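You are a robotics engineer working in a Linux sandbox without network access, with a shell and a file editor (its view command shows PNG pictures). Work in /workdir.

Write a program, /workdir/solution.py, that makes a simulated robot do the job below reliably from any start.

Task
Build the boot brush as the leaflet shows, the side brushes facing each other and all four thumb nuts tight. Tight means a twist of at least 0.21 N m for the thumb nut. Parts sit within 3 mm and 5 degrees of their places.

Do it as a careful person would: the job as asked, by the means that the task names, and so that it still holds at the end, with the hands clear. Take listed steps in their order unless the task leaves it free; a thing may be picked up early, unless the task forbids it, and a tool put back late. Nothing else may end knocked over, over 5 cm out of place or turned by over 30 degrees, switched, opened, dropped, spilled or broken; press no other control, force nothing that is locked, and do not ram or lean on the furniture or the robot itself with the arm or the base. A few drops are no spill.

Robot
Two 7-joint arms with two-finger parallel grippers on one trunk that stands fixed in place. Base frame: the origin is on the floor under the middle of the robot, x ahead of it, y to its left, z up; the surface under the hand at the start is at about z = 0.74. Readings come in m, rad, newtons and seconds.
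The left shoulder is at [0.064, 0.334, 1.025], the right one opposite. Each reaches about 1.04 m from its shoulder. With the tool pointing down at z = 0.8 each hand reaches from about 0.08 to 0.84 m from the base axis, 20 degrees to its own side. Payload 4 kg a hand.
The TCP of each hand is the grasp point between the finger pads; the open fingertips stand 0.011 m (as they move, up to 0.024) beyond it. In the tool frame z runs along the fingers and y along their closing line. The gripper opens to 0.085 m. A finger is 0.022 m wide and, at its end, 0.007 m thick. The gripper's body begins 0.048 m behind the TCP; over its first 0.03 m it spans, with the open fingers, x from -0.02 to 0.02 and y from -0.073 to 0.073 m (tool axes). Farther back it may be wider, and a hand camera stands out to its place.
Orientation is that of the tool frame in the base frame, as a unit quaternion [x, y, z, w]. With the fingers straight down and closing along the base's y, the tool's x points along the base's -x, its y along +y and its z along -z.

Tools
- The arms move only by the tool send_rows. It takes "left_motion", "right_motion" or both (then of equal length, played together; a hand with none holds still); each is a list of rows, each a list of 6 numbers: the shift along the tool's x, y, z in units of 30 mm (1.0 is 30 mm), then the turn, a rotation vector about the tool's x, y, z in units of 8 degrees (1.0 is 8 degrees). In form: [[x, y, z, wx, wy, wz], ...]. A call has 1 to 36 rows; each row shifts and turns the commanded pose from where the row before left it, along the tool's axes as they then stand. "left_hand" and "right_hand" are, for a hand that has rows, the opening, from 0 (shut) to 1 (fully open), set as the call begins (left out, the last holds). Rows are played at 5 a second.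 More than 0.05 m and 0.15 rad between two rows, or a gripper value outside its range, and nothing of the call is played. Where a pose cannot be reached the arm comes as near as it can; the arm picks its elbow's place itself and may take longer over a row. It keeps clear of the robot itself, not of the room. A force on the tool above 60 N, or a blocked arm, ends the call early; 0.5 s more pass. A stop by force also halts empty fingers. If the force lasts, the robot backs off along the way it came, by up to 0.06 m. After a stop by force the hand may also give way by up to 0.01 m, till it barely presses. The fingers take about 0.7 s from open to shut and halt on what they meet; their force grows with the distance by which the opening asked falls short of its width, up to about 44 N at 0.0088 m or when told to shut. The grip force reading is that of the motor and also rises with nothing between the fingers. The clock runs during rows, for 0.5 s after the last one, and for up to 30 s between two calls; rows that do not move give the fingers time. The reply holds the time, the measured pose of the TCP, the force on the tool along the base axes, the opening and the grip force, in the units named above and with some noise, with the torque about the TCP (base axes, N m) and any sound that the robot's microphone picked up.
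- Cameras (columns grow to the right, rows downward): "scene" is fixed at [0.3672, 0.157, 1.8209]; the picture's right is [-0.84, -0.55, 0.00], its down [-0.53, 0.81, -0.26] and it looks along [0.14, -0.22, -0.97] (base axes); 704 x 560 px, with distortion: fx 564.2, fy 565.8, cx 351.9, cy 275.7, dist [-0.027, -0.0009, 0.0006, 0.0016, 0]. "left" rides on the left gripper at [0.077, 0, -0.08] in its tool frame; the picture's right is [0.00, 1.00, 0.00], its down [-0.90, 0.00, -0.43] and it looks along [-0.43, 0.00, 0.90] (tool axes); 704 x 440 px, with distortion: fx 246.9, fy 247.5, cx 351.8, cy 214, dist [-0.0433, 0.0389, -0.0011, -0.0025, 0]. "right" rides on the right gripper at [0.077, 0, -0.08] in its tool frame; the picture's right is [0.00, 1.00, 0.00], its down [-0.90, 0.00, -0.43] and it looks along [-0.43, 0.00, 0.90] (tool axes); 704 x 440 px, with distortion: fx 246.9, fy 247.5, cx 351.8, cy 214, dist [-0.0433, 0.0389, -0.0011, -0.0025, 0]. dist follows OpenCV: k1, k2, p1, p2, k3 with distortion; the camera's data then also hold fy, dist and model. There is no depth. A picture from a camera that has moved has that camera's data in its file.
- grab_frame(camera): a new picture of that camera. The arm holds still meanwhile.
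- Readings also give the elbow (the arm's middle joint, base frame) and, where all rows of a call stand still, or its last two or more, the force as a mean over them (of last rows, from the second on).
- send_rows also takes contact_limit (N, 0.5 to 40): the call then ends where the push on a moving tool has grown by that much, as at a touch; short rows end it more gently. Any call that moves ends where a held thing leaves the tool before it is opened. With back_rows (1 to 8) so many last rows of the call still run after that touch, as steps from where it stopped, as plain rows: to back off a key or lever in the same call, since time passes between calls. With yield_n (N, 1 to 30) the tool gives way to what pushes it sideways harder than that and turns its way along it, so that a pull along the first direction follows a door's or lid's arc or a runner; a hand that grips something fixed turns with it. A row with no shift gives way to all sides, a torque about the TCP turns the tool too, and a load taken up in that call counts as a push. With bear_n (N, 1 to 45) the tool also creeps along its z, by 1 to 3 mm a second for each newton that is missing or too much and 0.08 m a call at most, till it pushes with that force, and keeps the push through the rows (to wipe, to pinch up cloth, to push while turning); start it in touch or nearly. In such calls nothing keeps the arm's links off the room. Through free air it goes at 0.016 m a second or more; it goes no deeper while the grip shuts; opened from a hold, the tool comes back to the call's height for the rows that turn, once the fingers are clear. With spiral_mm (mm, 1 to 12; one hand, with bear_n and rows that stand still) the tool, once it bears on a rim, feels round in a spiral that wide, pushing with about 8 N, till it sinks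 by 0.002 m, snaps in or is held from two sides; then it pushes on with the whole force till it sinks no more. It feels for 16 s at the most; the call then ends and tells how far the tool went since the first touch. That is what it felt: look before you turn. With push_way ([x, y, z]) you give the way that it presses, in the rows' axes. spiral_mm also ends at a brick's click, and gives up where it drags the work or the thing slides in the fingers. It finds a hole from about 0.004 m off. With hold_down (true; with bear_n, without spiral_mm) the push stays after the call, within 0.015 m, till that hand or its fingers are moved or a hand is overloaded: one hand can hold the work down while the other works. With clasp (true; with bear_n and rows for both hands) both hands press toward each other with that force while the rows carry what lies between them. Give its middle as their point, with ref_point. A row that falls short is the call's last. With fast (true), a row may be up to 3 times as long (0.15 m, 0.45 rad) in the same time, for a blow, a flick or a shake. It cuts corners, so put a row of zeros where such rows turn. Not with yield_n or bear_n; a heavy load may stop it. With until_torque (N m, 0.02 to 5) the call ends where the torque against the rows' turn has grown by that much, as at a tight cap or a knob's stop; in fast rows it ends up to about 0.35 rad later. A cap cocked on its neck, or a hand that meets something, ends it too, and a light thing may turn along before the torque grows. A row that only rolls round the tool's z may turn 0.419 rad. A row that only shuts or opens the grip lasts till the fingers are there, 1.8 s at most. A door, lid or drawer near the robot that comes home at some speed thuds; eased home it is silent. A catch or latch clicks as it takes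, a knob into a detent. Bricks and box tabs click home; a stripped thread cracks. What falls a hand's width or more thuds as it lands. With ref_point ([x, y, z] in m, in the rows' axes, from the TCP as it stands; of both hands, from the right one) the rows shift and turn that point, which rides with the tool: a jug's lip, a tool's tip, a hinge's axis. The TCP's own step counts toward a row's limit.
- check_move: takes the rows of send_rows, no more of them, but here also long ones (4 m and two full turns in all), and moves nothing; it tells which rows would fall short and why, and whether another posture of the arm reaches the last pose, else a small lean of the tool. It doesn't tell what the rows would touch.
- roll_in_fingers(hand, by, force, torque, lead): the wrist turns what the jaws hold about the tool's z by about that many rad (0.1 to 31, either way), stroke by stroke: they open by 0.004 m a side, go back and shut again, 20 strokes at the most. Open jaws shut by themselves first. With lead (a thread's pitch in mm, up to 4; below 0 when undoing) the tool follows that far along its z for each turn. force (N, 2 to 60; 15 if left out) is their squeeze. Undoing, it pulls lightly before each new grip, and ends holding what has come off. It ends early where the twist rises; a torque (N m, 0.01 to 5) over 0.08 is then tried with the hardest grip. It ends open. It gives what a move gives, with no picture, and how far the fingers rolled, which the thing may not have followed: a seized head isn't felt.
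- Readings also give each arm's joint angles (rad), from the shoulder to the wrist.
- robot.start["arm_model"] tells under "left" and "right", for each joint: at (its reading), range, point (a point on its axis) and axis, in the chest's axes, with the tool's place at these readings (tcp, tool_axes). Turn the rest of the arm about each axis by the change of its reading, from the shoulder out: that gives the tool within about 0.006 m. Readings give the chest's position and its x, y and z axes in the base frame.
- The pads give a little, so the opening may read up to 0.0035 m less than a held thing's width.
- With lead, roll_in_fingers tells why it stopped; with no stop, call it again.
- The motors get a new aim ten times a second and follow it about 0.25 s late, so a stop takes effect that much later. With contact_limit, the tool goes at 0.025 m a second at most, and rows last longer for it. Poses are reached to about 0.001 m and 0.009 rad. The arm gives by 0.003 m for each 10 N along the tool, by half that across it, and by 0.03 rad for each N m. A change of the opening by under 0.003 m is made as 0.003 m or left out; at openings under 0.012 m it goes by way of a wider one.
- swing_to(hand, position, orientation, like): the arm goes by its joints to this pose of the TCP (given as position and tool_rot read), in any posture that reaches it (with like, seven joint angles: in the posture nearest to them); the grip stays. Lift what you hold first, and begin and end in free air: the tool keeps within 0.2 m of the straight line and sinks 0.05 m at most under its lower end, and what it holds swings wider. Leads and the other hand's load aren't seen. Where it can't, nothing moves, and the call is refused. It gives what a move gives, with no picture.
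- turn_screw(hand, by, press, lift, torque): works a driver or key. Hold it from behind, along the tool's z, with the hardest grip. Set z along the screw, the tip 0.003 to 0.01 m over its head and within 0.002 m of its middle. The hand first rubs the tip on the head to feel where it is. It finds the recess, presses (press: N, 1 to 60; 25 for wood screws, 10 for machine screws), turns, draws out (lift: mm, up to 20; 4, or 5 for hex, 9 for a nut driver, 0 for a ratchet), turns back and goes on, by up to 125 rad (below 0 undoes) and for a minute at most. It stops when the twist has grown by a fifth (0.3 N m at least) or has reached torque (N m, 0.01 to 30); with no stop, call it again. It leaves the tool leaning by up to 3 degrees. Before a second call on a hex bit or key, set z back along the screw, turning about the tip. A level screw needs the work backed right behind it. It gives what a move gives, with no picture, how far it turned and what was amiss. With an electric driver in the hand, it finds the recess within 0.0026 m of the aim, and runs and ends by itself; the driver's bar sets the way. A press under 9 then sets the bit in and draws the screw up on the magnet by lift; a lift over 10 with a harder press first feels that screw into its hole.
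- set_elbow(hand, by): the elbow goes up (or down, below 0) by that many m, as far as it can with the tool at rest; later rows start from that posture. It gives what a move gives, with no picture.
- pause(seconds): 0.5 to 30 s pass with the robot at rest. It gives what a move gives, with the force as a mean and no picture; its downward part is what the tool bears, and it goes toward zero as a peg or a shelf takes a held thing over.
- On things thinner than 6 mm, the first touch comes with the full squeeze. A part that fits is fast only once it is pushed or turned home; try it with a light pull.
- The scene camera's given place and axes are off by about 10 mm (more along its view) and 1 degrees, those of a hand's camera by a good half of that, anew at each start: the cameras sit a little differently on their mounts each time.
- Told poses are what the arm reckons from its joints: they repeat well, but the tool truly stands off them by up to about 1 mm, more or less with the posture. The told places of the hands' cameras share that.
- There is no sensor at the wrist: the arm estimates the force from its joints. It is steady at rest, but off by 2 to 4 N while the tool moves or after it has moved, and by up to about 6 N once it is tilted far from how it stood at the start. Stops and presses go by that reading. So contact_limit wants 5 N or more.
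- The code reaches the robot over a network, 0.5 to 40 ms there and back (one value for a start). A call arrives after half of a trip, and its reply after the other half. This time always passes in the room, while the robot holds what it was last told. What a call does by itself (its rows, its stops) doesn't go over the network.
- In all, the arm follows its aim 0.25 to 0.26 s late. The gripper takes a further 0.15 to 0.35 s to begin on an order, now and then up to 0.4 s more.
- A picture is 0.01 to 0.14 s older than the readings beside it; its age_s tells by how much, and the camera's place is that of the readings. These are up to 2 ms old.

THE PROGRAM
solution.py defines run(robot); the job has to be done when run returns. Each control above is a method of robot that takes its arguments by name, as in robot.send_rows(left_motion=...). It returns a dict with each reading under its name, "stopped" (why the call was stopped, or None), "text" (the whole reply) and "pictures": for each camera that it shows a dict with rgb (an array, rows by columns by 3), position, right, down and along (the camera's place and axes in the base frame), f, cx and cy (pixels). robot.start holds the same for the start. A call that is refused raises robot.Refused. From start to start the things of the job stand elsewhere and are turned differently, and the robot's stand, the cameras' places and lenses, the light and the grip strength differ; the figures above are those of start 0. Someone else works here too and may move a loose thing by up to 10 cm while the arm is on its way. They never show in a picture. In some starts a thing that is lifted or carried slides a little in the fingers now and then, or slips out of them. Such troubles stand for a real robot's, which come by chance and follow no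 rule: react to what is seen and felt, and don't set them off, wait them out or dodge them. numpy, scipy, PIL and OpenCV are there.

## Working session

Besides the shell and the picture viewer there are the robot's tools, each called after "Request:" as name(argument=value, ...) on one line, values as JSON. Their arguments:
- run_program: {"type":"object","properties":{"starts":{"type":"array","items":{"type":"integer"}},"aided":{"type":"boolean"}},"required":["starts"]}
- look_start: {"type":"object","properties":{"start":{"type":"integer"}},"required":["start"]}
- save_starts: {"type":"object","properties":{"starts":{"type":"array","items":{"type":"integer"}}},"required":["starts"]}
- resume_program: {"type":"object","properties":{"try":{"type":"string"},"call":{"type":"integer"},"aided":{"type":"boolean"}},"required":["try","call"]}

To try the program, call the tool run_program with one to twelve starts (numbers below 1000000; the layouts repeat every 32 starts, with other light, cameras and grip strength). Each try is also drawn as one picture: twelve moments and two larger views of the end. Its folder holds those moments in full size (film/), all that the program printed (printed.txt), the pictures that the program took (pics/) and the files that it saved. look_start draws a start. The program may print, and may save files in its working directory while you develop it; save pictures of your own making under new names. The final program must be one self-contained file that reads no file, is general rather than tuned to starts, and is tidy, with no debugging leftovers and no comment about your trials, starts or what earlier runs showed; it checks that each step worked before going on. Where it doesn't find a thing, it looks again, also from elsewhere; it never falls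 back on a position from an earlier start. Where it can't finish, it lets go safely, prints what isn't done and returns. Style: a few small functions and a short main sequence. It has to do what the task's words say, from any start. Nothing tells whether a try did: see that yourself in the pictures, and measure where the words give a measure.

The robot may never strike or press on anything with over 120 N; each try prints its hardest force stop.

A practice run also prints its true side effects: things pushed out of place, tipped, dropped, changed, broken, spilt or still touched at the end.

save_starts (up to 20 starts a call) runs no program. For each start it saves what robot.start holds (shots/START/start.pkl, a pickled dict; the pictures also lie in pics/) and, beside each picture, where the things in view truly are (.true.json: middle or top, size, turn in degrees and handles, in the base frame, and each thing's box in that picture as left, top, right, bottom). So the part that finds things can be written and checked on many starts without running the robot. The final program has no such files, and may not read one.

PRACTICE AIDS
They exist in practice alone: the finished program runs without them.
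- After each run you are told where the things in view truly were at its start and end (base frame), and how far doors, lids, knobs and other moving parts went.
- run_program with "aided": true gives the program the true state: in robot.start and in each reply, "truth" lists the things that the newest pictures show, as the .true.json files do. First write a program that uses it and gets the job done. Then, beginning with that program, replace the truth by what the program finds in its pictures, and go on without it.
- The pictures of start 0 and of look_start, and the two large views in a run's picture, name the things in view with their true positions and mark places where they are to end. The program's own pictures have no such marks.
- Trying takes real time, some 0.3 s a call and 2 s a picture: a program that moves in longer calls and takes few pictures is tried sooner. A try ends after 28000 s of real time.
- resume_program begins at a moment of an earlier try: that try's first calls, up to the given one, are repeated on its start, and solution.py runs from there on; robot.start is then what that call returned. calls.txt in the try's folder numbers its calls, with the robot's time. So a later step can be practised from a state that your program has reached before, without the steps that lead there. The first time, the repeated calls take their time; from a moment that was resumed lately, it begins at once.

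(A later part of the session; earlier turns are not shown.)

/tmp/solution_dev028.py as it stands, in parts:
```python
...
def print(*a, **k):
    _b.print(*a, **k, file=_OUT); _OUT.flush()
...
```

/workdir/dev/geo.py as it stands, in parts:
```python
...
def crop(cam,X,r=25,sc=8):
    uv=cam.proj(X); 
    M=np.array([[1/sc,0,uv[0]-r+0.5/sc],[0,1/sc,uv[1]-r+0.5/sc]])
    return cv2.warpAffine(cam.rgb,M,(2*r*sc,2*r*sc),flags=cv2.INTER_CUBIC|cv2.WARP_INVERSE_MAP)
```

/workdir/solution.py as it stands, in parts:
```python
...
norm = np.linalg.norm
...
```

Request:
run_program(starts=[436,437,438,439,440,441,442,443,444,445,446,447])

```text
start 436: the program ran to its end; ended at 1453 s after 386 calls; force stops 0; side effects: none; picture: runs/056_start436/film.png
truly, at the start (base frame, m): boot brush base middle [0.545, -0.014, 0.79], turned -89.0 degrees; sole brush middle [0.722, 0.03, 0.759], turned 94.0 degrees; sole brush middle [0.514, 0.322, 0.759], turned -106.0 degrees; sole brush middle [0.604, 0.316, 0.759], turned 81.0 degrees; mud bar middle [0.697, 0.31, 0.771], turned -74.0 degrees; side brush middle [0.451, 0.197, 0.76], turned -104.0 degrees; side brush middle [0.556, -0.19, 0.76], turned -88.0 degrees; post spacer middle [0.384, 0.082, 0.757], turned 103.0 degrees; post spacer middle [0.479, -0.334, 0.757], turned 19.0 degrees; post spacer middle [0.706, -0.193, 0.757], turned -149.0 degrees; post spacer middle [0.612, -0.342, 0.757], turned 137.0 degrees; thumb nut middle [0.668, -0.333, 0.748], turned 110.0 degrees; thumb nut middle [0.695, -0.136, 0.748], turned -4.0 degrees; thumb nut middle [0.581, -0.495, 0.748], turned -10.0 degrees; thumb nut middle [0.589, -0.268, 0.748], turned 22.0 degrees; bar block middle [0.697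, 0.31, 0.753], turned 16.0 degrees
truly, at the end (base frame, m): boot brush base middle [0.545, -0.014, 0.79], turned -89.0 degrees; sole brush middle [0.626, -0.013, 0.773], turned -89.0 degrees; sole brush middle [0.564, -0.014, 0.773], turned 91.0 degrees; sole brush middle [0.502, -0.015, 0.773], turned 91.0 degrees; mud bar middle [0.45, -0.016, 0.777], turned -89.0 degrees; side brush middle [0.558, -0.1, 0.809], turned 91.0 degrees; side brush middle [0.555, 0.072, 0.809], turned -89.0 degrees; post spacer middle [0.499, -0.115, 0.771], turned 75.0 degrees; post spacer middle [0.615, 0.088, 0.771], turned 109.0 degrees; post spacer middle [0.619, -0.112, 0.771], turned -87.0 degrees; post spacer middle [0.494, 0.085, 0.771], turned -117.0 degrees; thumb nut middle [0.494, 0.085, 0.837], turned 124.0 degrees; thumb nut middle [0.614, 0.088, 0.837], turned -3.0 degrees; thumb nut middle [0.499, -0.115, 0.837], turned -14.0 degrees; thumb nut middle [0.619, -0.112, 0.837], turned 22.0 degrees; bar block middle [0.697, 0.31, 0.753], turned 16.0 degrees
The boot brush is built.

start 437: the program ran to its end; ended at 1472 s after 390 calls; force stops 0; side effects: none; picture: runs/056_start437/film.png
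truly, at the start (base frame, m): boot brush base middle [0.548, -0.05, 0.79], turned -90.0 degrees; sole brush middle [0.419, 0.409, 0.759], turned 127.0 degrees; sole brush middle [0.652, 0.339, 0.759], turned 113.0 degrees; sole brush middle [0.445, 0.202, 0.759], turned -126.0 degrees; mud bar middle [0.595, 0.179, 0.771], turned -59.0 degrees; side brush middle [0.745, 0.039, 0.76], turned -153.0 degrees; side brush middle [0.517, -0.254, 0.76], turned -78.0 degrees; post spacer middle [0.378, -0.208, 0.757], turned 96.0 degrees; post spacer middle [0.541, -0.448, 0.757], turned -23.0 degrees; post spacer middle [0.663, -0.357, 0.757], turned 2.0 degrees; post spacer middle [0.406, -0.08, 0.757], turned -168.0 degrees; thumb nut middle [0.774, -0.202, 0.748], turned -51.0 degrees; thumb nut middle [0.436, -0.495, 0.748], turned -45.0 degrees; thumb nut middle [0.488, -0.397, 0.748], turned 92.0 degrees; thumb nut middle [0.761, -0.319, 0.748], turned -148.0 degrees; bar block middle [0.595, 0.179, 0.753], turned 31.0 degrees
truly, at the end (base frame, m): boot brush base middle [0.549, -0.05, 0.79], turned -90.0 degrees; sole brush middle [0.505, -0.049, 0.773], turned 90.0 degrees; sole brush middle [0.567, -0.05, 0.773], turned 90.0 degrees; sole brush middle [0.629, -0.05, 0.773], turned -90.0 degrees; mud bar middle [0.453, -0.05, 0.777], turned -90.0 degrees; side brush middle [0.56, 0.036, 0.809], turned -90.0 degrees; side brush middle [0.56, -0.136, 0.809], turned 90.0 degrees; post spacer middle [0.5, -0.15, 0.771], turned 97.0 degrees; post spacer middle [0.62, -0.15, 0.771], turned -8.0 degrees; post spacer middle [0.62, 0.05, 0.771], turned 46.0 degrees; post spacer middle [0.5, 0.05, 0.771], turned -169.0 degrees; thumb nut middle [0.62, 0.05, 0.837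], turned -24.0 degrees; thumb nut middle [0.5, -0.15, 0.837], turned -45.0 degrees; thumb nut middle [0.5, 0.05, 0.837], turned 105.0 degrees; thumb nut middle [0.62, -0.15, 0.837], turned -164.0 degrees
Setback: the fingers missed the sole brush.
The boot brush is built.

start 438: the program ran to its end; ended at 1426 s after 383 calls; force stops 0; side effects: none; picture: runs/056_start438/film.png
truly, at the start (base frame, m): boot brush base middle [0.509, -0.029, 0.79], turned 3.0 degrees; sole brush middle [0.432, 0.313, 0.759], turned 124.0 degrees; sole brush middle [0.528, 0.244, 0.759], turned 91.0 degrees; sole brush middle [0.625, 0.355, 0.759], turned -7.0 degrees; mud bar middle [0.809, 0.229, 0.771], turned -106.0 degrees; side brush middle [0.556, 0.141, 0.76], turned -87.0 degrees; side brush middle [0.614, -0.228, 0.76], turned -64.0 degrees; post spacer middle [0.635, -0.367, 0.757], turned -28.0 degrees; post spacer middle [0.466, -0.36, 0.757], turned -80.0 degrees; post spacer middle [0.536, -0.418, 0.757], turned -176.0 degrees; post spacer middle [0.402, -0.249, 0.757], turned 150.0 degrees; thumb nut middle [0.407, -0.459, 0.748], turned 33.0 degrees; thumb nut middle [0.736, -0.257, 0.748], turned 21.0 degrees; thumb nut middle [0.696, 0.0, 0.748], turned 23.0 degrees; thumb nut middle [0.463, -0.289, 0.748], turned -144.0 degrees
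truly, at the end (base frame, m): boot brush base middle [0.509, -0.029, 0.79], turned 3.0 degrees; sole brush middle [0.506, 0.051, 0.773], turned -177.0 degrees; sole brush middle [0.512, -0.072, 0.773], turned 3.0 degrees; sole brush middle [0.508, -0.011, 0.773], turned 3.0 degrees; mud bar middle [0.514, -0.124, 0.777], turned -177.0 degrees; side brush middle [0.595, -0.013, 0.809], turned -177.0 degrees; side brush middle [0.423, -0.022, 0.809], turned 3.0 degrees; post spacer middle [0.412, -0.082, 0.771], turned 4.0 degrees; post spacer middle [0.406, 0.038, 0.771], turned -63.0 degrees; post spacer middle [0.611, -0.072, 0.771], turned -157.0 degrees; post spacer middle [0.606, 0.048, 0.771], turned 168.0 degrees; thumb nut middle [0.412, -0.082, 0.837], turned 50.0 degrees; thumb nut middle [0.606, 0.048, 0.837], turned -56.0 degrees; thumb nut middle [0.406, 0.038, 0.837], turned 8.0 degrees; thumb nut middle [0.612, -0.072, 0.837], turned -142.0 degrees
Setback: the sole brush slipped out of the fingers.
The boot brush is built.

start 439: the program ran to its end; ended at 1538 s after 426 calls; force stops 0; side effects: none; picture: runs/056_start439/film.png
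truly, at the start (base frame, m): boot brush base middle [0.545, 0.055, 0.79], turned -87.0 degrees; sole brush middle [0.414, 0.435, 0.759], turned 66.0 degrees; sole brush middle [0.64, 0.481, 0.759], turned -109.0 degrees; sole brush middle [0.747, 0.058, 0.759], turned -102.0 degrees; mud bar middle [0.691, 0.284, 0.771], turned -90.0 degrees; side brush middle [0.548, 0.314, 0.76], turned 132.0 degrees; side brush middle [0.582, -0.162, 0.76], turned -67.0 degrees; post spacer middle [0.599, -0.43, 0.757], turned 128.0 degrees; post spacer middle [0.38, -0.057, 0.757], turned 77.0 degrees; post spacer middle [0.453, -0.232, 0.757], turned -22.0 degrees; post spacer middle [0.405, -0.208, 0.757], turned -38.0 degrees; thumb nut middle [0.416, -0.143, 0.748], turned 69.0 degrees; thumb nut middle [0.616, -0.347, 0.748], turned 36.0 degrees; thumb nut middle [0.392, -0.347, 0.748], turned 55.0 degrees; thumb nut middle [0.715, -0.171, 0.748], turned 156.0 degrees; bar block middle [0.691, 0.284, 0.753], turned 0.0 degrees
truly, at the end (base frame, m): boot brush base middle [0.545, 0.055, 0.79], turned -87.0 degrees; sole brush middle [0.502, 0.053, 0.773], turned -87.0 degrees; sole brush middle [0.564, 0.056, 0.773], turned 93.0 degrees; sole brush middle [0.626, 0.061, 0.773], turned -86.0 degrees; mud bar middle [0.45, 0.05, 0.777], turned -87.0 degrees; side brush middle [0.562, -0.03, 0.809], turned 93.0 degrees; side brush middle [0.552, 0.142, 0.809], turned -87.0 degrees; post spacer middle [0.622, -0.04, 0.771], turned 147.0 degrees; post spacer middle [0.611, 0.16, 0.771], turned 82.0 degrees; post spacer middle [0.491, 0.152, 0.771], turned -34.0 degrees; post spacer middle [0.503, -0.047, 0.771], turned -50.0 degrees; thumb nut middle [0.491, 0.152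, 0.837], turned 68.0 degrees; thumb nut middle [0.503, -0.047, 0.837], turned 38.0 degrees; thumb nut middle [0.611, 0.159, 0.837], turned 73.0 degrees; thumb nut middle [0.622, -0.04, 0.837], turned 139.0 degrees; bar block middle [0.69, 0.284, 0.753], turned 0.0 degrees
Setback: the sole brush slipped out of the fingers.
The boot brush is built.

start 440: the program ran to its end; ended at 1514 s after 424 calls; force stops 0; side effects: none; picture: runs/056_start440/film.png
truly, at the start (base frame, m): boot brush base middle [0.711, -0.191, 0.79], turned -90.0 degrees; sole brush middle [0.533, -0.011, 0.759], turned -65.0 degrees; sole brush middle [0.747, 0.104, 0.759], turned -174.0 degrees; sole brush middle [0.593, 0.23, 0.759], turned -63.0 degrees; mud bar middle [0.814, 0.239, 0.771], turned -101.0 degrees; side brush middle [0.694, -0.019, 0.76], turned -89.0 degrees; side brush middle [0.802, -0.429, 0.76], turned 110.0 degrees; post spacer middle [0.503, -0.22, 0.757], turned -11.0 degrees; post spacer middle [0.504, -0.387, 0.757], turned 43.0 degrees; post spacer middle [0.617, -0.384, 0.757], turned -168.0 degrees; post spacer middle [0.662, -0.372, 0.757], turned -164.0 degrees; thumb nut middle [0.52, -0.521, 0.748], turned 88.0 degrees; thumb nut middle [0.672, -0.453, 0.748], turned 88.0 degrees; thumb nut middle [0.871, -0.293, 0.748], turned -75.0 degrees; thumb nut middle [0.49, -0.465, 0.748], turned -115.0 degrees
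truly, at the end (base frame, m): boot brush base middle [0.652, -0.213, 0.79], turned -95.0 degrees; sole brush middle [0.671, -0.215, 0.773], turned -95.0 degrees; sole brush middle [0.733, -0.22, 0.773], turned 85.0 degrees; sole brush middle [0.609, -0.209, 0.773], turned -95.0 degrees; mud bar middle [0.557, -0.205, 0.777], turned 85.0 degrees; side brush middle [0.671, -0.128, 0.809], turned -95.0 degrees; side brush middle [0.657, -0.3, 0.809], turned 85.0 degrees; post spacer middle [0.716, -0.319, 0.771], turned -1.0 degrees; post spacer middle [0.596, -0.309, 0.771], turned -6.0 degrees; post spacer middle [0.612, -0.11, 0.771], turned -111.0 degrees; post spacer middle [0.731, -0.119, 0.771], turned -155.0 degrees; thumb nut middle [0.612, -0.109, 0.837], turned 95.0 degrees; thumb nut middle [0.715, -0.318, 0.837], turned 65.0 degrees; thumb nut middle [0.731, -0.119, 0.837], turned -38.0 degrees; thumb nut middle [0.596, -0.309, 0.837], turned -119.0 degrees
The boot brush is built.

start 441: the program ran to its end; ended at 1585 s after 447 calls; force stops 0; side effects: none; picture: runs/056_start441/film.png
truly, at the start (base frame, m): boot brush base middle [0.548, 0.05, 0.79], turned -90.0 degrees; sole brush middle [0.457, 0.42, 0.759], turned 1.0 degrees; sole brush middle [0.809, 0.326, 0.759], turned 118.0 degrees; sole brush middle [0.731, 0.097, 0.759], turned -73.0 degrees; mud bar middle [0.635, 0.353, 0.771], turned -74.0 degrees; side brush middle [0.509, 0.248, 0.76], turned -89.0 degrees; side brush middle [0.564, -0.198, 0.76], turned 12.0 degrees; post spacer middle [0.441, -0.3, 0.757], turned -45.0 degrees; post spacer middle [0.408, -0.394, 0.757], turned -172.0 degrees; post spacer middle [0.744, -0.075, 0.757],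 turned -30.0 degrees; post spacer middle [0.379, -0.176, 0.757], turned -73.0 degrees; thumb nut middle [0.666, -0.277, 0.748], turned 73.0 degrees; thumb nut middle [0.597, -0.351, 0.748], turned 55.0 degrees; thumb nut middle [0.39, 0.033, 0.748], turned -134.0 degrees; thumb nut middle [0.812, -0.284, 0.748], turned -138.0 degrees; bar block middle [0.635, 0.353, 0.753], turned 16.0 degrees
truly, at the end (base frame, m): boot brush base middle [0.548, 0.05, 0.79], turned -90.0 degrees; sole brush middle [0.567, 0.051, 0.773], turned -90.0 degrees; sole brush middle [0.629, 0.05, 0.773], turned 90.0 degrees; sole brush middle [0.505, 0.05, 0.773], turned -90.0 degrees; mud bar middle [0.453, 0.05, 0.777], turned -90.0 degrees; side brush middle [0.56, 0.136, 0.809], turned -90.0 degrees; side brush middle [0.561, -0.036, 0.809], turned 90.0 degrees; post spacer middle [0.62, -0.049, 0.771], turned 155.0 degrees; post spacer middle [0.5, 0.15, 0.771], turned -81.0 degrees; post spacer middle [0.62, 0.15, 0.771], turned -45.0 degrees; post spacer middle [0.5, -0.049, 0.771], turned -58.0 degrees; thumb nut middle [0.5, 0.15, 0.837], turned 83.0 degrees; thumb nut middle [0.5, -0.05, 0.837], turned 54.0 degrees; thumb nut middle [0.62, -0.05, 0.837], turned -154.0 degrees; thumb nut middle [0.62, 0.15, 0.837], turned 174.0 degrees; bar block middle [0.635, 0.353, 0.753], turned 16.0 degrees
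Setback: the spacer slipped out of the fingers.
Setback: the side brush slipped out of the fingers.
The boot brush is built.

start 442: the program ran to its end; ended at 1414 s after 370 calls; force stops 0; side effects: none; picture: runs/056_start442/film.png
truly, at the start (base frame, m): boot brush base middle [0.577, -0.032, 0.79], turned -8.0 degrees; sole brush middle [0.554, 0.305, 0.759], turned -114.0 degrees; sole brush middle [0.419, 0.239, 0.759], turned -121.0 degrees; sole brush middle [0.586, 0.168, 0.759], turned -50.0 degrees; mud bar middle [0.713, 0.221, 0.771], turned -118.0 degrees; side brush middle [0.544, 0.423, 0.76], turned 99.0 degrees; side brush middle [0.563, -0.24, 0.76], turned -95.0 degrees; post spacer middle [0.605, -0.311, 0.757], turned -136.0 degrees; post spacer middle [0.416, -0.421, 0.757], turned -142.0 degrees; post spacer middle [0.78, -0.245, 0.757], turned -68.0 degrees; post spacer middle [0.397, -0.218, 0.757], turned 67.0 degrees; thumb nut middle [0.62, -0.449, 0.748], turned 136.0 degrees; thumb nut middle [0.491, -0.345, 0.748], turned 9.0 degrees; thumb nut middle [0.473, -0.419, 0.748], turned 87.0 degrees; thumb nut middle [0.58, -0.381, 0.748], turned -8.0 degrees; bar block middle [0.713, 0.221, 0.753], turned -28.0 degrees
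truly, at the end (base frame, m): boot brush base middle [0.577, -0.032, 0.79], turned -8.0 degrees; sole brush middle [0.589, 0.047, 0.773], turned 172.0 degrees; sole brush middle [0.58, -0.014, 0.773], turned 172.0 degrees; sole brush middle [0.571, -0.076, 0.773], turned -8.0 degrees; mud bar middle [0.564, -0.127, 0.777], turned 172.0 degrees; side brush middle [0.493, -0.009, 0.809], turned -8.0 degrees; side brush middle [0.664, -0.032, 0.809], turned 172.0 degrees; post spacer middle [0.488, 0.052, 0.771], turned -144.0 degrees; post spacer middle [0.67, -0.094, 0.771], turned -180.0 degrees; post spacer middle [0.686, 0.025, 0.771], turned -29.0 degrees; post spacer middle [0.471, -0.067, 0.771], turned 74.0 degrees; thumb nut middle [0.686, 0.025, 0.837], turned 155.0 degrees; thumb nut middle [0.471, -0.067, 0.837], turned 10.0 degrees; thumb nut middle [0.67, -0.094, 0.837], turned 90.0 degrees; thumb nut middle [0.488, 0.052, 0.837], turned 10.0 degrees
The boot brush is built.

start 443: the program ran to its end; ended at 1455 s after 376 calls; force stops 0; side effects: none; picture: runs/056_start443/film.png
truly, at the start (base frame, m): boot brush base middle [0.596, 0.049, 0.79], turned -91.0 degrees; sole brush middle [0.443, 0.222, 0.759], turned -96.0 degrees; sole brush middle [0.474, 0.4, 0.759], turned -60.0 degrees; sole brush middle [0.824, 0.075, 0.759], turned -138.0 degrees; mud bar middle [0.793, 0.328, 0.771], turned -120.0 degrees; side brush middle [0.632, 0.379, 0.76], turned 53.0 degrees; side brush middle [0.669, -0.272, 0.76], turned -174.0 degrees; post spacer middle [0.87, -0.269, 0.757], turned -81.0 degrees; post spacer middle [0.445, -0.337, 0.757], turned 165.0 degrees; post spacer middle [0.465, -0.383, 0.757],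 turned 85.0 degrees; post spacer middle [0.494, -0.191, 0.757], turned -127.0 degrees; thumb nut middle [0.455, -0.257, 0.748], turned -180.0 degrees; thumb nut middle [0.546, -0.167, 0.748], turned 23.0 degrees; thumb nut middle [0.518, -0.388, 0.748], turned 51.0 degrees; thumb nut middle [0.596, -0.356, 0.748], turned -39.0 degrees
truly, at the end (base frame, m): boot brush base middle [0.596, 0.049, 0.79], turned -91.0 degrees; sole brush middle [0.615, 0.049, 0.773], turned -91.0 degrees; sole brush middle [0.553, 0.049, 0.773], turned -91.0 degrees; sole brush middle [0.678, 0.048, 0.773], turned -91.0 degrees; mud bar middle [0.501, 0.051, 0.777], turned -91.0 degrees; side brush middle [0.607, -0.037, 0.809], turned 89.0 degrees; side brush middle [0.61, 0.135, 0.809], turned -91.0 degrees; post spacer middle [0.67, 0.148, 0.771], turned -21.0 degrees; post spacer middle [0.666, -0.052, 0.771], turned -135.0 degrees; post spacer middle [0.55, 0.15, 0.771], turned -171.0 degrees; post spacer middle [0.546, -0.05, 0.771], turned -113.0 degrees; thumb nut middle [0.67, 0.148, 0.837], turned 177.0 degrees; thumb nut middle [0.55, 0.15, 0.837], turned 20.0 degrees; thumb nut middle [0.546, -0.05, 0.837], turned 64.0 degrees; thumb nut middle [0.666, -0.052, 0.837], turned -46.0 degrees
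The boot brush is built.

start 444: the program ran to its end; ended at 1569 s after 425 calls; force stops 0; side effects: none; picture: runs/056_start444/film.png
truly, at the start (base frame, m): boot brush base middle [0.618, 0.062, 0.79], turned -86.0 degrees; sole brush middle [0.486, 0.296, 0.759], turned -111.0 degrees; sole brush middle [0.585, 0.389, 0.759], turned -94.0 degrees; sole brush middle [0.782, 0.422, 0.759], turned -121.0 degrees; mud bar middle [0.667, 0.385, 0.771], turned -113.0 degrees; side brush middle [0.662, 0.262, 0.76], turned -84.0 degrees; side brush middle [0.632, -0.177, 0.76], turned -74.0 degrees; post spacer middle [0.576, -0.097, 0.757], turned -85.0 degrees; post spacer middle [0.497, -0.284, 0.757], turned 19.0 degrees; post spacer middle [0.689, -0.341, 0.757], turned -12.0 degrees; post spacer middle [0.474, -0.218, 0.757], turned 124.0 degrees; thumb nut middle [0.827, -0.017, 0.748], turned 2.0 degrees; thumb nut middle [0.577, -0.342, 0.748], turned -92.0 degrees; thumb nut middle [0.759, -0.367, 0.748], turned 104.0 degrees; thumb nut middle [0.588, -0.287, 0.748], turned 121.0 degrees
truly, at the end (base frame, m): boot brush base middle [0.618, 0.062, 0.79], turned -86.0 degrees; sole brush middle [0.636, 0.063, 0.773], turned 94.0 degrees; sole brush middle [0.575, 0.059, 0.773], turned -86.0 degrees; sole brush middle [0.699, 0.067, 0.773], turned 94.0 degrees; mud bar middle [0.523, 0.056, 0.777], turned 94.0 degrees; side brush middle [0.635, -0.024, 0.809], turned 94.0 degrees; side brush middle [0.624, 0.148, 0.809], turned -86.0 degrees; post spacer middle [0.563, 0.159, 0.771], turned -155.0 degrees; post spacer middle [0.683, 0.167, 0.771], turned 20.0 degrees; post spacer middle [0.697, -0.033, 0.771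], turned 52.0 degrees; post spacer middle [0.577, -0.041, 0.771], turned 127.0 degrees; thumb nut middle [0.683, 0.166, 0.837], turned 48.0 degrees; thumb nut middle [0.563, 0.158, 0.837], turned -90.0 degrees; thumb nut middle [0.696, -0.033, 0.837], turned 41.0 degrees; thumb nut middle [0.577, -0.041, 0.837], turned 91.0 degrees; bar block middle [0.664, 0.386, 0.753], turned -23.0 degrees
Setback: the mud bar slipped out of the fingers.
Setback: the thumb nut slipped out of the fingers.
The boot brush is built.

start 445: the program ran to its end; ended at 1351 s after 345 calls; force stops 0; side effects: none; picture: runs/056_start445/film.png
truly, at the start (base frame, m): boot brush base middle [0.532, -0.112, 0.79], turned -101.0 degrees; sole brush middle [0.405, 0.141, 0.759], turned 100.0 degrees; sole brush middle [0.582, 0.105, 0.759], turned -124.0 degrees; sole brush middle [0.514, 0.324, 0.759], turned -10.0 degrees; mud bar middle [0.729, 0.158, 0.771], turned -118.0 degrees; side brush middle [0.744, -0.079, 0.76], turned 3.0 degrees; side brush middle [0.633, -0.527, 0.76], turned 144.0 degrees; post spacer middle [0.698, -0.225, 0.757], turned -75.0 degrees; post spacer middle [0.526, -0.432, 0.757], turned -124.0 degrees; post spacer middle [0.498, -0.324, 0.757], turned -159.0 degrees; post spacer middle [0.792, -0.269, 0.757], turned 71.0 degrees; thumb nut middle [0.446, -0.492, 0.748], turned -81.0 degrees; thumb nut middle [0.471, -0.391, 0.748], turned -57.0 degrees; thumb nut middle [0.749, -0.205, 0.748], turned 117.0 degrees; thumb nut middle [0.69, -0.357, 0.748], turned -61.0 degrees; bar block middle [0.729, 0.158, 0.753], turned -28.0 degrees
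truly, at the end (base frame, m): boot brush base middle [0.532, -0.112, 0.79], turned -101.0 degrees; sole brush middle [0.49, -0.104, 0.773], turned 79.0 degrees; sole brush middle [0.55, -0.116, 0.773], turned -101.0 degrees; sole brush middle [0.612, -0.127, 0.773], turned -101.0 degrees; mud bar middle [0.438, -0.094, 0.777], turned -101.0 degrees; side brush middle [0.56, -0.03, 0.809], turned -101.0 degrees; side brush middle [0.528, -0.199, 0.809], turned 79.0 degrees; post spacer middle [0.584, -0.224, 0.771], turned -56.0 degrees; post spacer middle [0.465, -0.201, 0.771], turned -105.0 degrees; post spacer middle [0.503, -0.005, 0.771], turned -124.0 degrees; post spacer middle [0.621, -0.027, 0.771], turned 179.0 degrees; thumb nut middle [0.503, -0.005, 0.837], turned -65.0 degrees; thumb nut middle [0.584, -0.224, 0.837], turned -56.0 degrees; thumb nut middle [0.621, -0.027, 0.837], turned 118.0 degrees; thumb nut middle [0.466, -0.201, 0.837], turned -58.0 degrees
The boot brush is built.

start 446: the program ran to its end; ended at 1469 s after 394 calls; force stops 0; side effects: none; picture: runs/056_start446/film.png
truly, at the start (base frame, m): boot brush base middle [0.598, 0.049, 0.79], turned -7.0 degrees; sole brush middle [0.483, 0.277, 0.759], turned -114.0 degrees; sole brush middle [0.519, 0.412, 0.759], turned -71.0 degrees; sole brush middle [0.645, 0.369, 0.759], turned -75.0 degrees; mud bar middle [0.73, 0.372, 0.771], turned -89.0 degrees; side brush middle [0.647, 0.234, 0.76], turned -78.0 degrees; side brush middle [0.587, -0.168, 0.76], turned 80.0 degrees; post spacer middle [0.458, -0.257, 0.757], turned 90.0 degrees; post spacer middle [0.719, -0.135, 0.757], turned 39.0 degrees; post spacer middle [0.559, -0.327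, 0.757], turned 117.0 degrees; post spacer middle [0.684, -0.345, 0.757], turned -124.0 degrees; thumb nut middle [0.832, -0.225, 0.748], turned 116.0 degrees; thumb nut middle [0.556, -0.258, 0.748], turned 161.0 degrees; thumb nut middle [0.441, -0.163, 0.748], turned 169.0 degrees; thumb nut middle [0.466, -0.32, 0.748], turned -46.0 degrees
truly, at the end (base frame, m): boot brush base middle [0.587, 0.046, 0.79], turned -6.0 degrees; sole brush middle [0.589, 0.064, 0.773], turned -6.0 degrees; sole brush middle [0.583, 0.003, 0.773], turned -5.0 degrees; sole brush middle [0.595, 0.126, 0.773], turned -6.0 degrees; mud bar middle [0.577, -0.049, 0.777], turned -6.0 degrees; side brush middle [0.673, 0.049, 0.809], turned 174.0 degrees; side brush middle [0.502, 0.067, 0.809], turned -6.0 degrees; post spacer middle [0.482, 0.008, 0.771], turned 99.0 degrees; post spacer middle [0.694, 0.108, 0.771], turned 65.0 degrees; post spacer middle [0.494, 0.127, 0.771], turned 141.0 degrees; post spacer middle [0.682, -0.011, 0.771], turned -112.0 degrees; thumb nut middle [0.494, 0.127, 0.837], turned -177.0 degrees; thumb nut middle [0.482, 0.008, 0.837], turned 166.0 degrees; thumb nut middle [0.693, 0.108, 0.837], turned 173.0 degrees; thumb nut middle [0.681, -0.012, 0.837], turned -56.0 degrees; bar block middle [0.73, 0.372, 0.753], turned 1.0 degrees
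Setback: the side brush slipped out of the fingers.
The boot brush is built.

start 447: the program ran to its end; ended at 1414 s after 381 calls; force stops 0; side effects: none; picture: runs/056_start447/film.png
truly, at the start (base frame, m): boot brush base middle [0.511, 0.033, 0.79], turned 90.0 degrees; sole brush middle [0.415, 0.383, 0.759], turned 74.0 degrees; sole brush middle [0.524, 0.409, 0.759], turned 82.0 degrees; sole brush middle [0.703, 0.111, 0.759], turned 83.0 degrees; mud bar middle [0.705, 0.285, 0.771], turned -125.0 degrees; side brush middle [0.479, 0.231, 0.76], turned -103.0 degrees; side brush middle [0.464, -0.168, 0.76], turned -108.0 degrees; post spacer middle [0.726, 0.01, 0.757], turned -35.0 degrees; post spacer middle [0.615, -0.173, 0.757], turned -41.0 degrees; post spacer middle [0.36, -0.03, 0.757], turned 119.0 degrees; post spacer middle [0.527, -0.26, 0.757], turned 105.0 degrees; thumb nut middle [0.733, -0.057, 0.748], turned -162.0 degrees; thumb nut middle [0.733, -0.157, 0.748], turned -8.0 degrees; thumb nut middle [0.671, -0.355, 0.748], turned 133.0 degrees; thumb nut middle [0.727, -0.292, 0.748], turned -146.0 degrees; bar block middle [0.705, 0.285, 0.753], turned -35.0 degrees
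truly, at the end (base frame, m): boot brush base middle [0.511, 0.034, 0.79], turned 90.0 degrees; sole brush middle [0.431, 0.034, 0.773], turned -90.0 degrees; sole brush middle [0.493, 0.034, 0.773], turned -90.0 degrees; sole brush middle [0.555, 0.033, 0.773], turned 90.0 degrees; mud bar middle [0.607, 0.034, 0.777], turned -90.0 degrees; side brush middle [0.5, 0.12, 0.809], turned -90.0 degrees; side brush middle [0.5, -0.052, 0.809], turned 90.0 degrees; post spacer middle [0.44, -0.067, 0.771], turned -50.0 degrees; post spacer middle [0.56, -0.066, 0.771], turned -71.0 degrees; post spacer middle [0.559, 0.134, 0.771], turned 135.0 degrees; post spacer middle [0.439, 0.134, 0.771], turned 143.0 degrees; thumb nut middle [0.44, -0.066, 0.837], turned -120.0 degrees; thumb nut middle [0.439, 0.134, 0.837], turned 17.0 degrees; thumb nut middle [0.559, 0.134, 0.837], turned 150.0 degrees; thumb nut middle [0.56, -0.066, 0.837], turned -167.0 degrees; bar block middle [0.704, 0.286, 0.753], turned -35.0 degrees
The boot brush is built.
```

```bash
cd /workdir && cmp solution.py dev/clean_v9.py && cmp solution.py runs/056_start447/solution.py && echo same && ls runs/056_start436 runs/056_start436/film && python3 - <<'EOF'
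import numpy as np
# true end positions (mm) copied from the reply: base (x,y,turn), soles, bar, sides, spacers, nuts
T={
436:((545,-14,-89),[(626,-13),(564,-14),(502,-15)],(450,-16),[(558,-100),(555,72)],[(499,-115),(615,88),(619,-112),(494,85)],[(494,85),(614,88),(499,-115),(619,-112)]),
437:((549,-50,-90),[(505,-49),(567,-50),(629,-50)],(453,-50),[(560,36),(560,-136)],[(500,-150),(620,-150),(620,50),(500,50)],[(620,50),(500,-150),(500,50),(620,-150)]),
438:((509,-29,3),[(506,51),(512,-72),(508,-11)],(514,-124),[(595,-13),(423,-22)],[(412,-82),(406,38),(611,-72),(606,48)],[(412,-82),(606,48),(406,38),(612,-72)]),
439:((545,55,-87),[(502,53),(564,56),(626,61)],(450,50),[(562,-30),(552,142)],[(622,-40),(611,160),(491,152),(503,-47)],[(491,152),(503,-47),(611,159),(622,-40)]),
440:((652,-213,-95),[(671,-215),(733,-220),(609,-209)],(557,-205),[(671,-128),(657,-300)],[(716,-319),(596,-309),(612,-110),(731,-119)],[(612,-109),(715,-318),(731,-119),(596,-309)]),
441:((548,50,-90),[(567,51),(629,50),(505,50)],(453,50),[(560,136),(561,-36)],[(620,-49),(500,150),(620,150),(500,-49)],[(500,150),(500,-50),(620,-50),(620,150)]),
442:((577,-32,-8),[(589,47),(580,-14),(571,-76)],(564,-127),[(493,-9),(664,-32)],[(488,52),(670,-94),(686,25),(471,-67)],[(686,25),(471,-67),(670,-94),(488,52)]),
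443:((596,49,-91),[(615,49),(553,49),(678,48)],(501,51),[(607,-37),(610,135)],[(670,148),(666,-52),(550,150),(546,-50)],[(670,148),(550,150),(546,-50),(666,-52)]),
444:((618,62,-86),[(636,63),(575,59),(699,67)],(523,56),[(635,-24),(624,148)],[(563,159),(683,167),(697,-33),(577,-41)],[(683,166),(563,158),(696,-33),(577,-41)]),
445:((532,-112,-101),[(490,-104),(550,-116),(612,-127)],(438,-94),[(560,-30),(528,-199)],[(584,-224),(465,-201),(503,-5),(621,-27)],[(503,-5),(584,-224),(621,-27),(466,-201)]),
446:((587,46,-6),[(589,64),(583,3),(595,126)],(577,-49),[(673,49),(502,67)],[(482,8),(694,108),(494,127),(682,-11)],[(494,127),(482,8),(693,108),(681,-12)]),
447:((511,34,90),[(431,34),(493,34),(555,33)],(607,34),[(500,120),(500,-52)],[(440,-67),(560,-66),(559,134),(439,134)],[(440,-66),(439,134),(559,134),(560,-66)])}
P=[(x,y) for x in(-66.9,53.1) for y in(-100,100)]
S=[[(0,0),(62,0),(-62,0)],[(-114,0)],[(-6.9,85.5),(-6.9,-85.5)],P,P]
for s,(b,*parts) in T.items():
    a=np.radians(b[2]+90); R=np.array([[np.cos(a),-np.sin(a)],[np.sin(a),np.cos(a)]]); w=[]
    for seats,ps in zip(S,parts):
        loc=(np.array(ps,float).reshape(-1,2)-b[:2])@R+(-18.35,0)
        w.append(np.linalg.norm(np.array(seats)[:,None]-loc,axis=2).min(1).max())
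    print(s,np.round(w,1))
from PIL import Image, ImageDraw
im=Image.new('RGB',(4*400,3*320))
for i,s in enumerate(T):
    p=Image.open(f'runs/056_start{s}/film.png').convert('RGB').crop((994,400,1246,600)).resize((400,320),Image.LANCZOS)
    import glob
    f=sorted(glob.glob(f'runs/056_start{s}/film/*'))
    f=[x for x in f if x.endswith(('png','jpg'))]
    q=Image.open(f[-1]).convert('RGB') if f else p
    q=q.resize((400,320),Image.LANCZOS); ImageDraw.Draw(q).text((4,4),str(s)+' '+f[-1].split('/')[-1],fill='red'); im.paste(q,((i%4)*400,(i//4)*320))
im.save('/tmp/m1.png')
EOF
```

```text
same
runs/056_start436:
calls.txt
film
film.png
pics
printed.txt
solution.py

runs/056_start436/film:
00_0s.png
01_46s.png
02_79s.png
03_137s.png
04_199s.png
05_252s.png
06_355s.png
07_443s.png
08_702s.png
09_1083s.png
10_1216s.png
11_1453s.png
436 [0.8 0.7 0.7 1.1 1.1]
437 [1.1 0.3 0.7 0.5 0.5]
438 [1.2 0.5 1.2 1.1 1.1]
439 [1.9 0.5 1.1 1.4 1.3]
440 [1.  0.4 1.3 1.5 1.2]
441 [1.2 0.7 1.6 1.1 0.6]
442 [1.  0.4 1.  0.9 0.9]
443 [1.7 0.7 1.3 0.9 0.9]
444 [1.  0.8 1.6 0.8 1. ]
445 [1.2 0.3 1.4 1.  1. ]
446 [0.7 0.1 1.3 1.8 1.7]
447 [1.1 0.3 0.7 1.1 0.6]
```

View /tmp/m1.png

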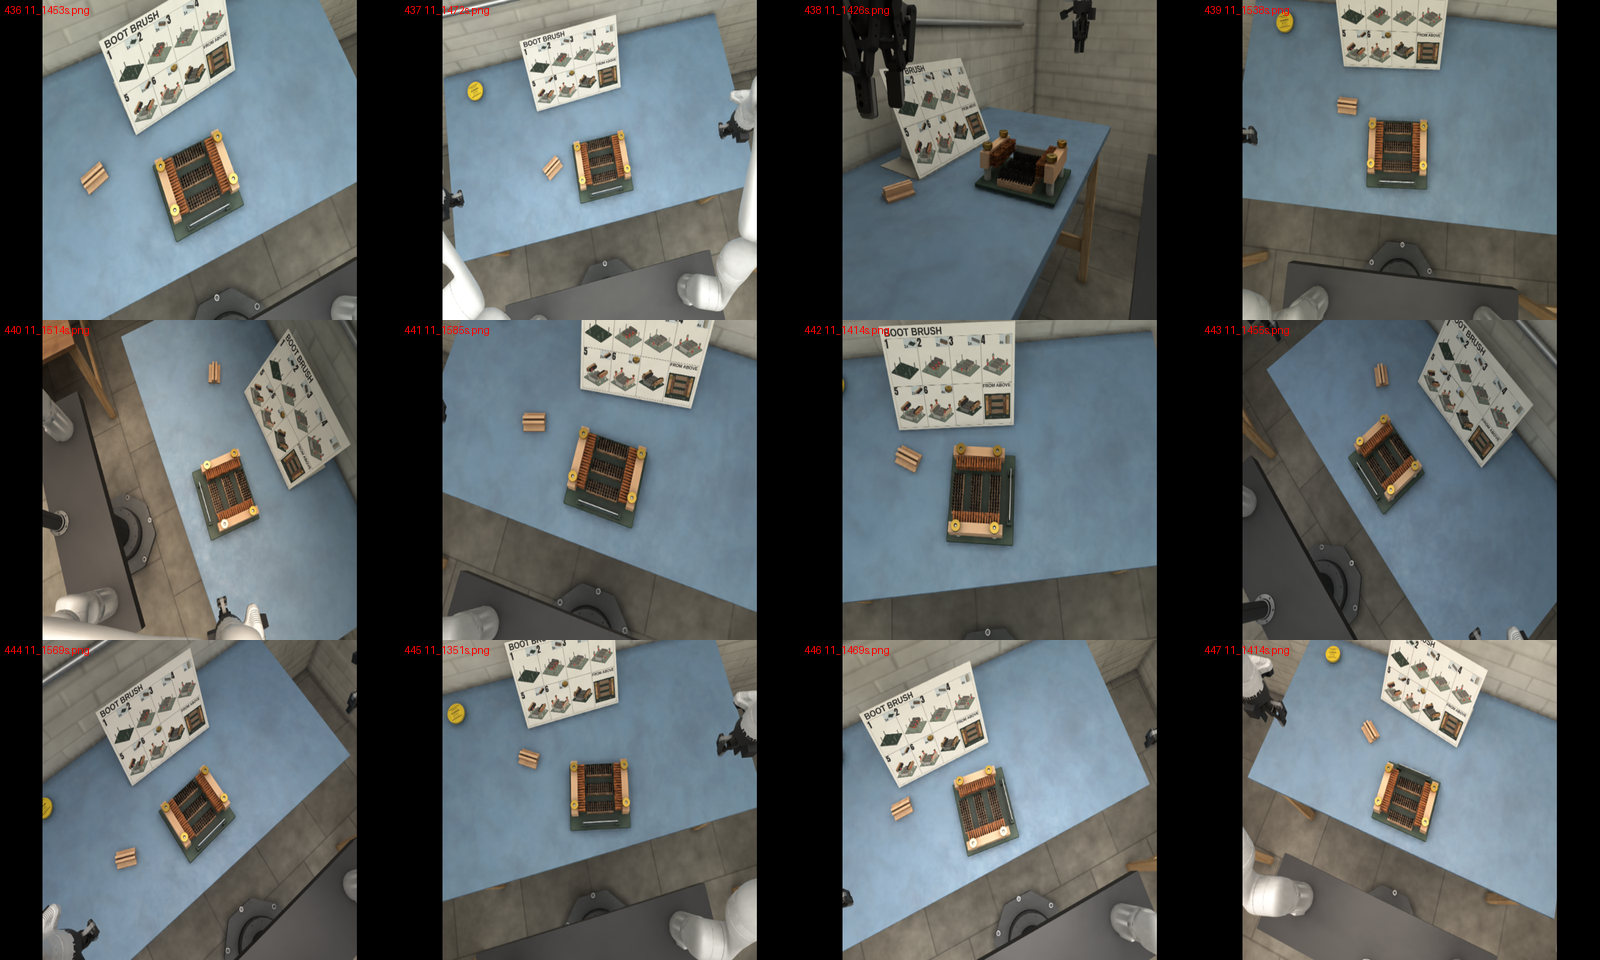

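```bash
cd /workdir && grep -n "^import\|^from" solution.py; echo "--"; grep -nE "[^a-z_]open\(|pickle|truth|imread|imwrite|np\.load|np\.save|trial run|start [0-9]|TODO|debug" solution.py; echo "--"; grep -n "print(" solution.py; python3 -c "import solution; print(callable(solution.run))"; cmp solution.py runs/056_start436/solution.py && echo "same as the tried program"
```

```text
6:from copy import copy
7:from dataclasses import dataclass, replace
8:from functools import lru_cache
9:from itertools import chain, islice, product
11:import cv2
12:import numpy as np
13:from scipy.ndimage import gaussian_filter
14:from scipy.spatial.transform import Rotation
--
--
1983:            print(f"Setback: {setback}.")
2003:    print(f"Not fitted or not tight: {', '.join(SEATS[number][0].name for number in undone)}." if undone else "The boot brush is built.")
True
same as the tried program
```

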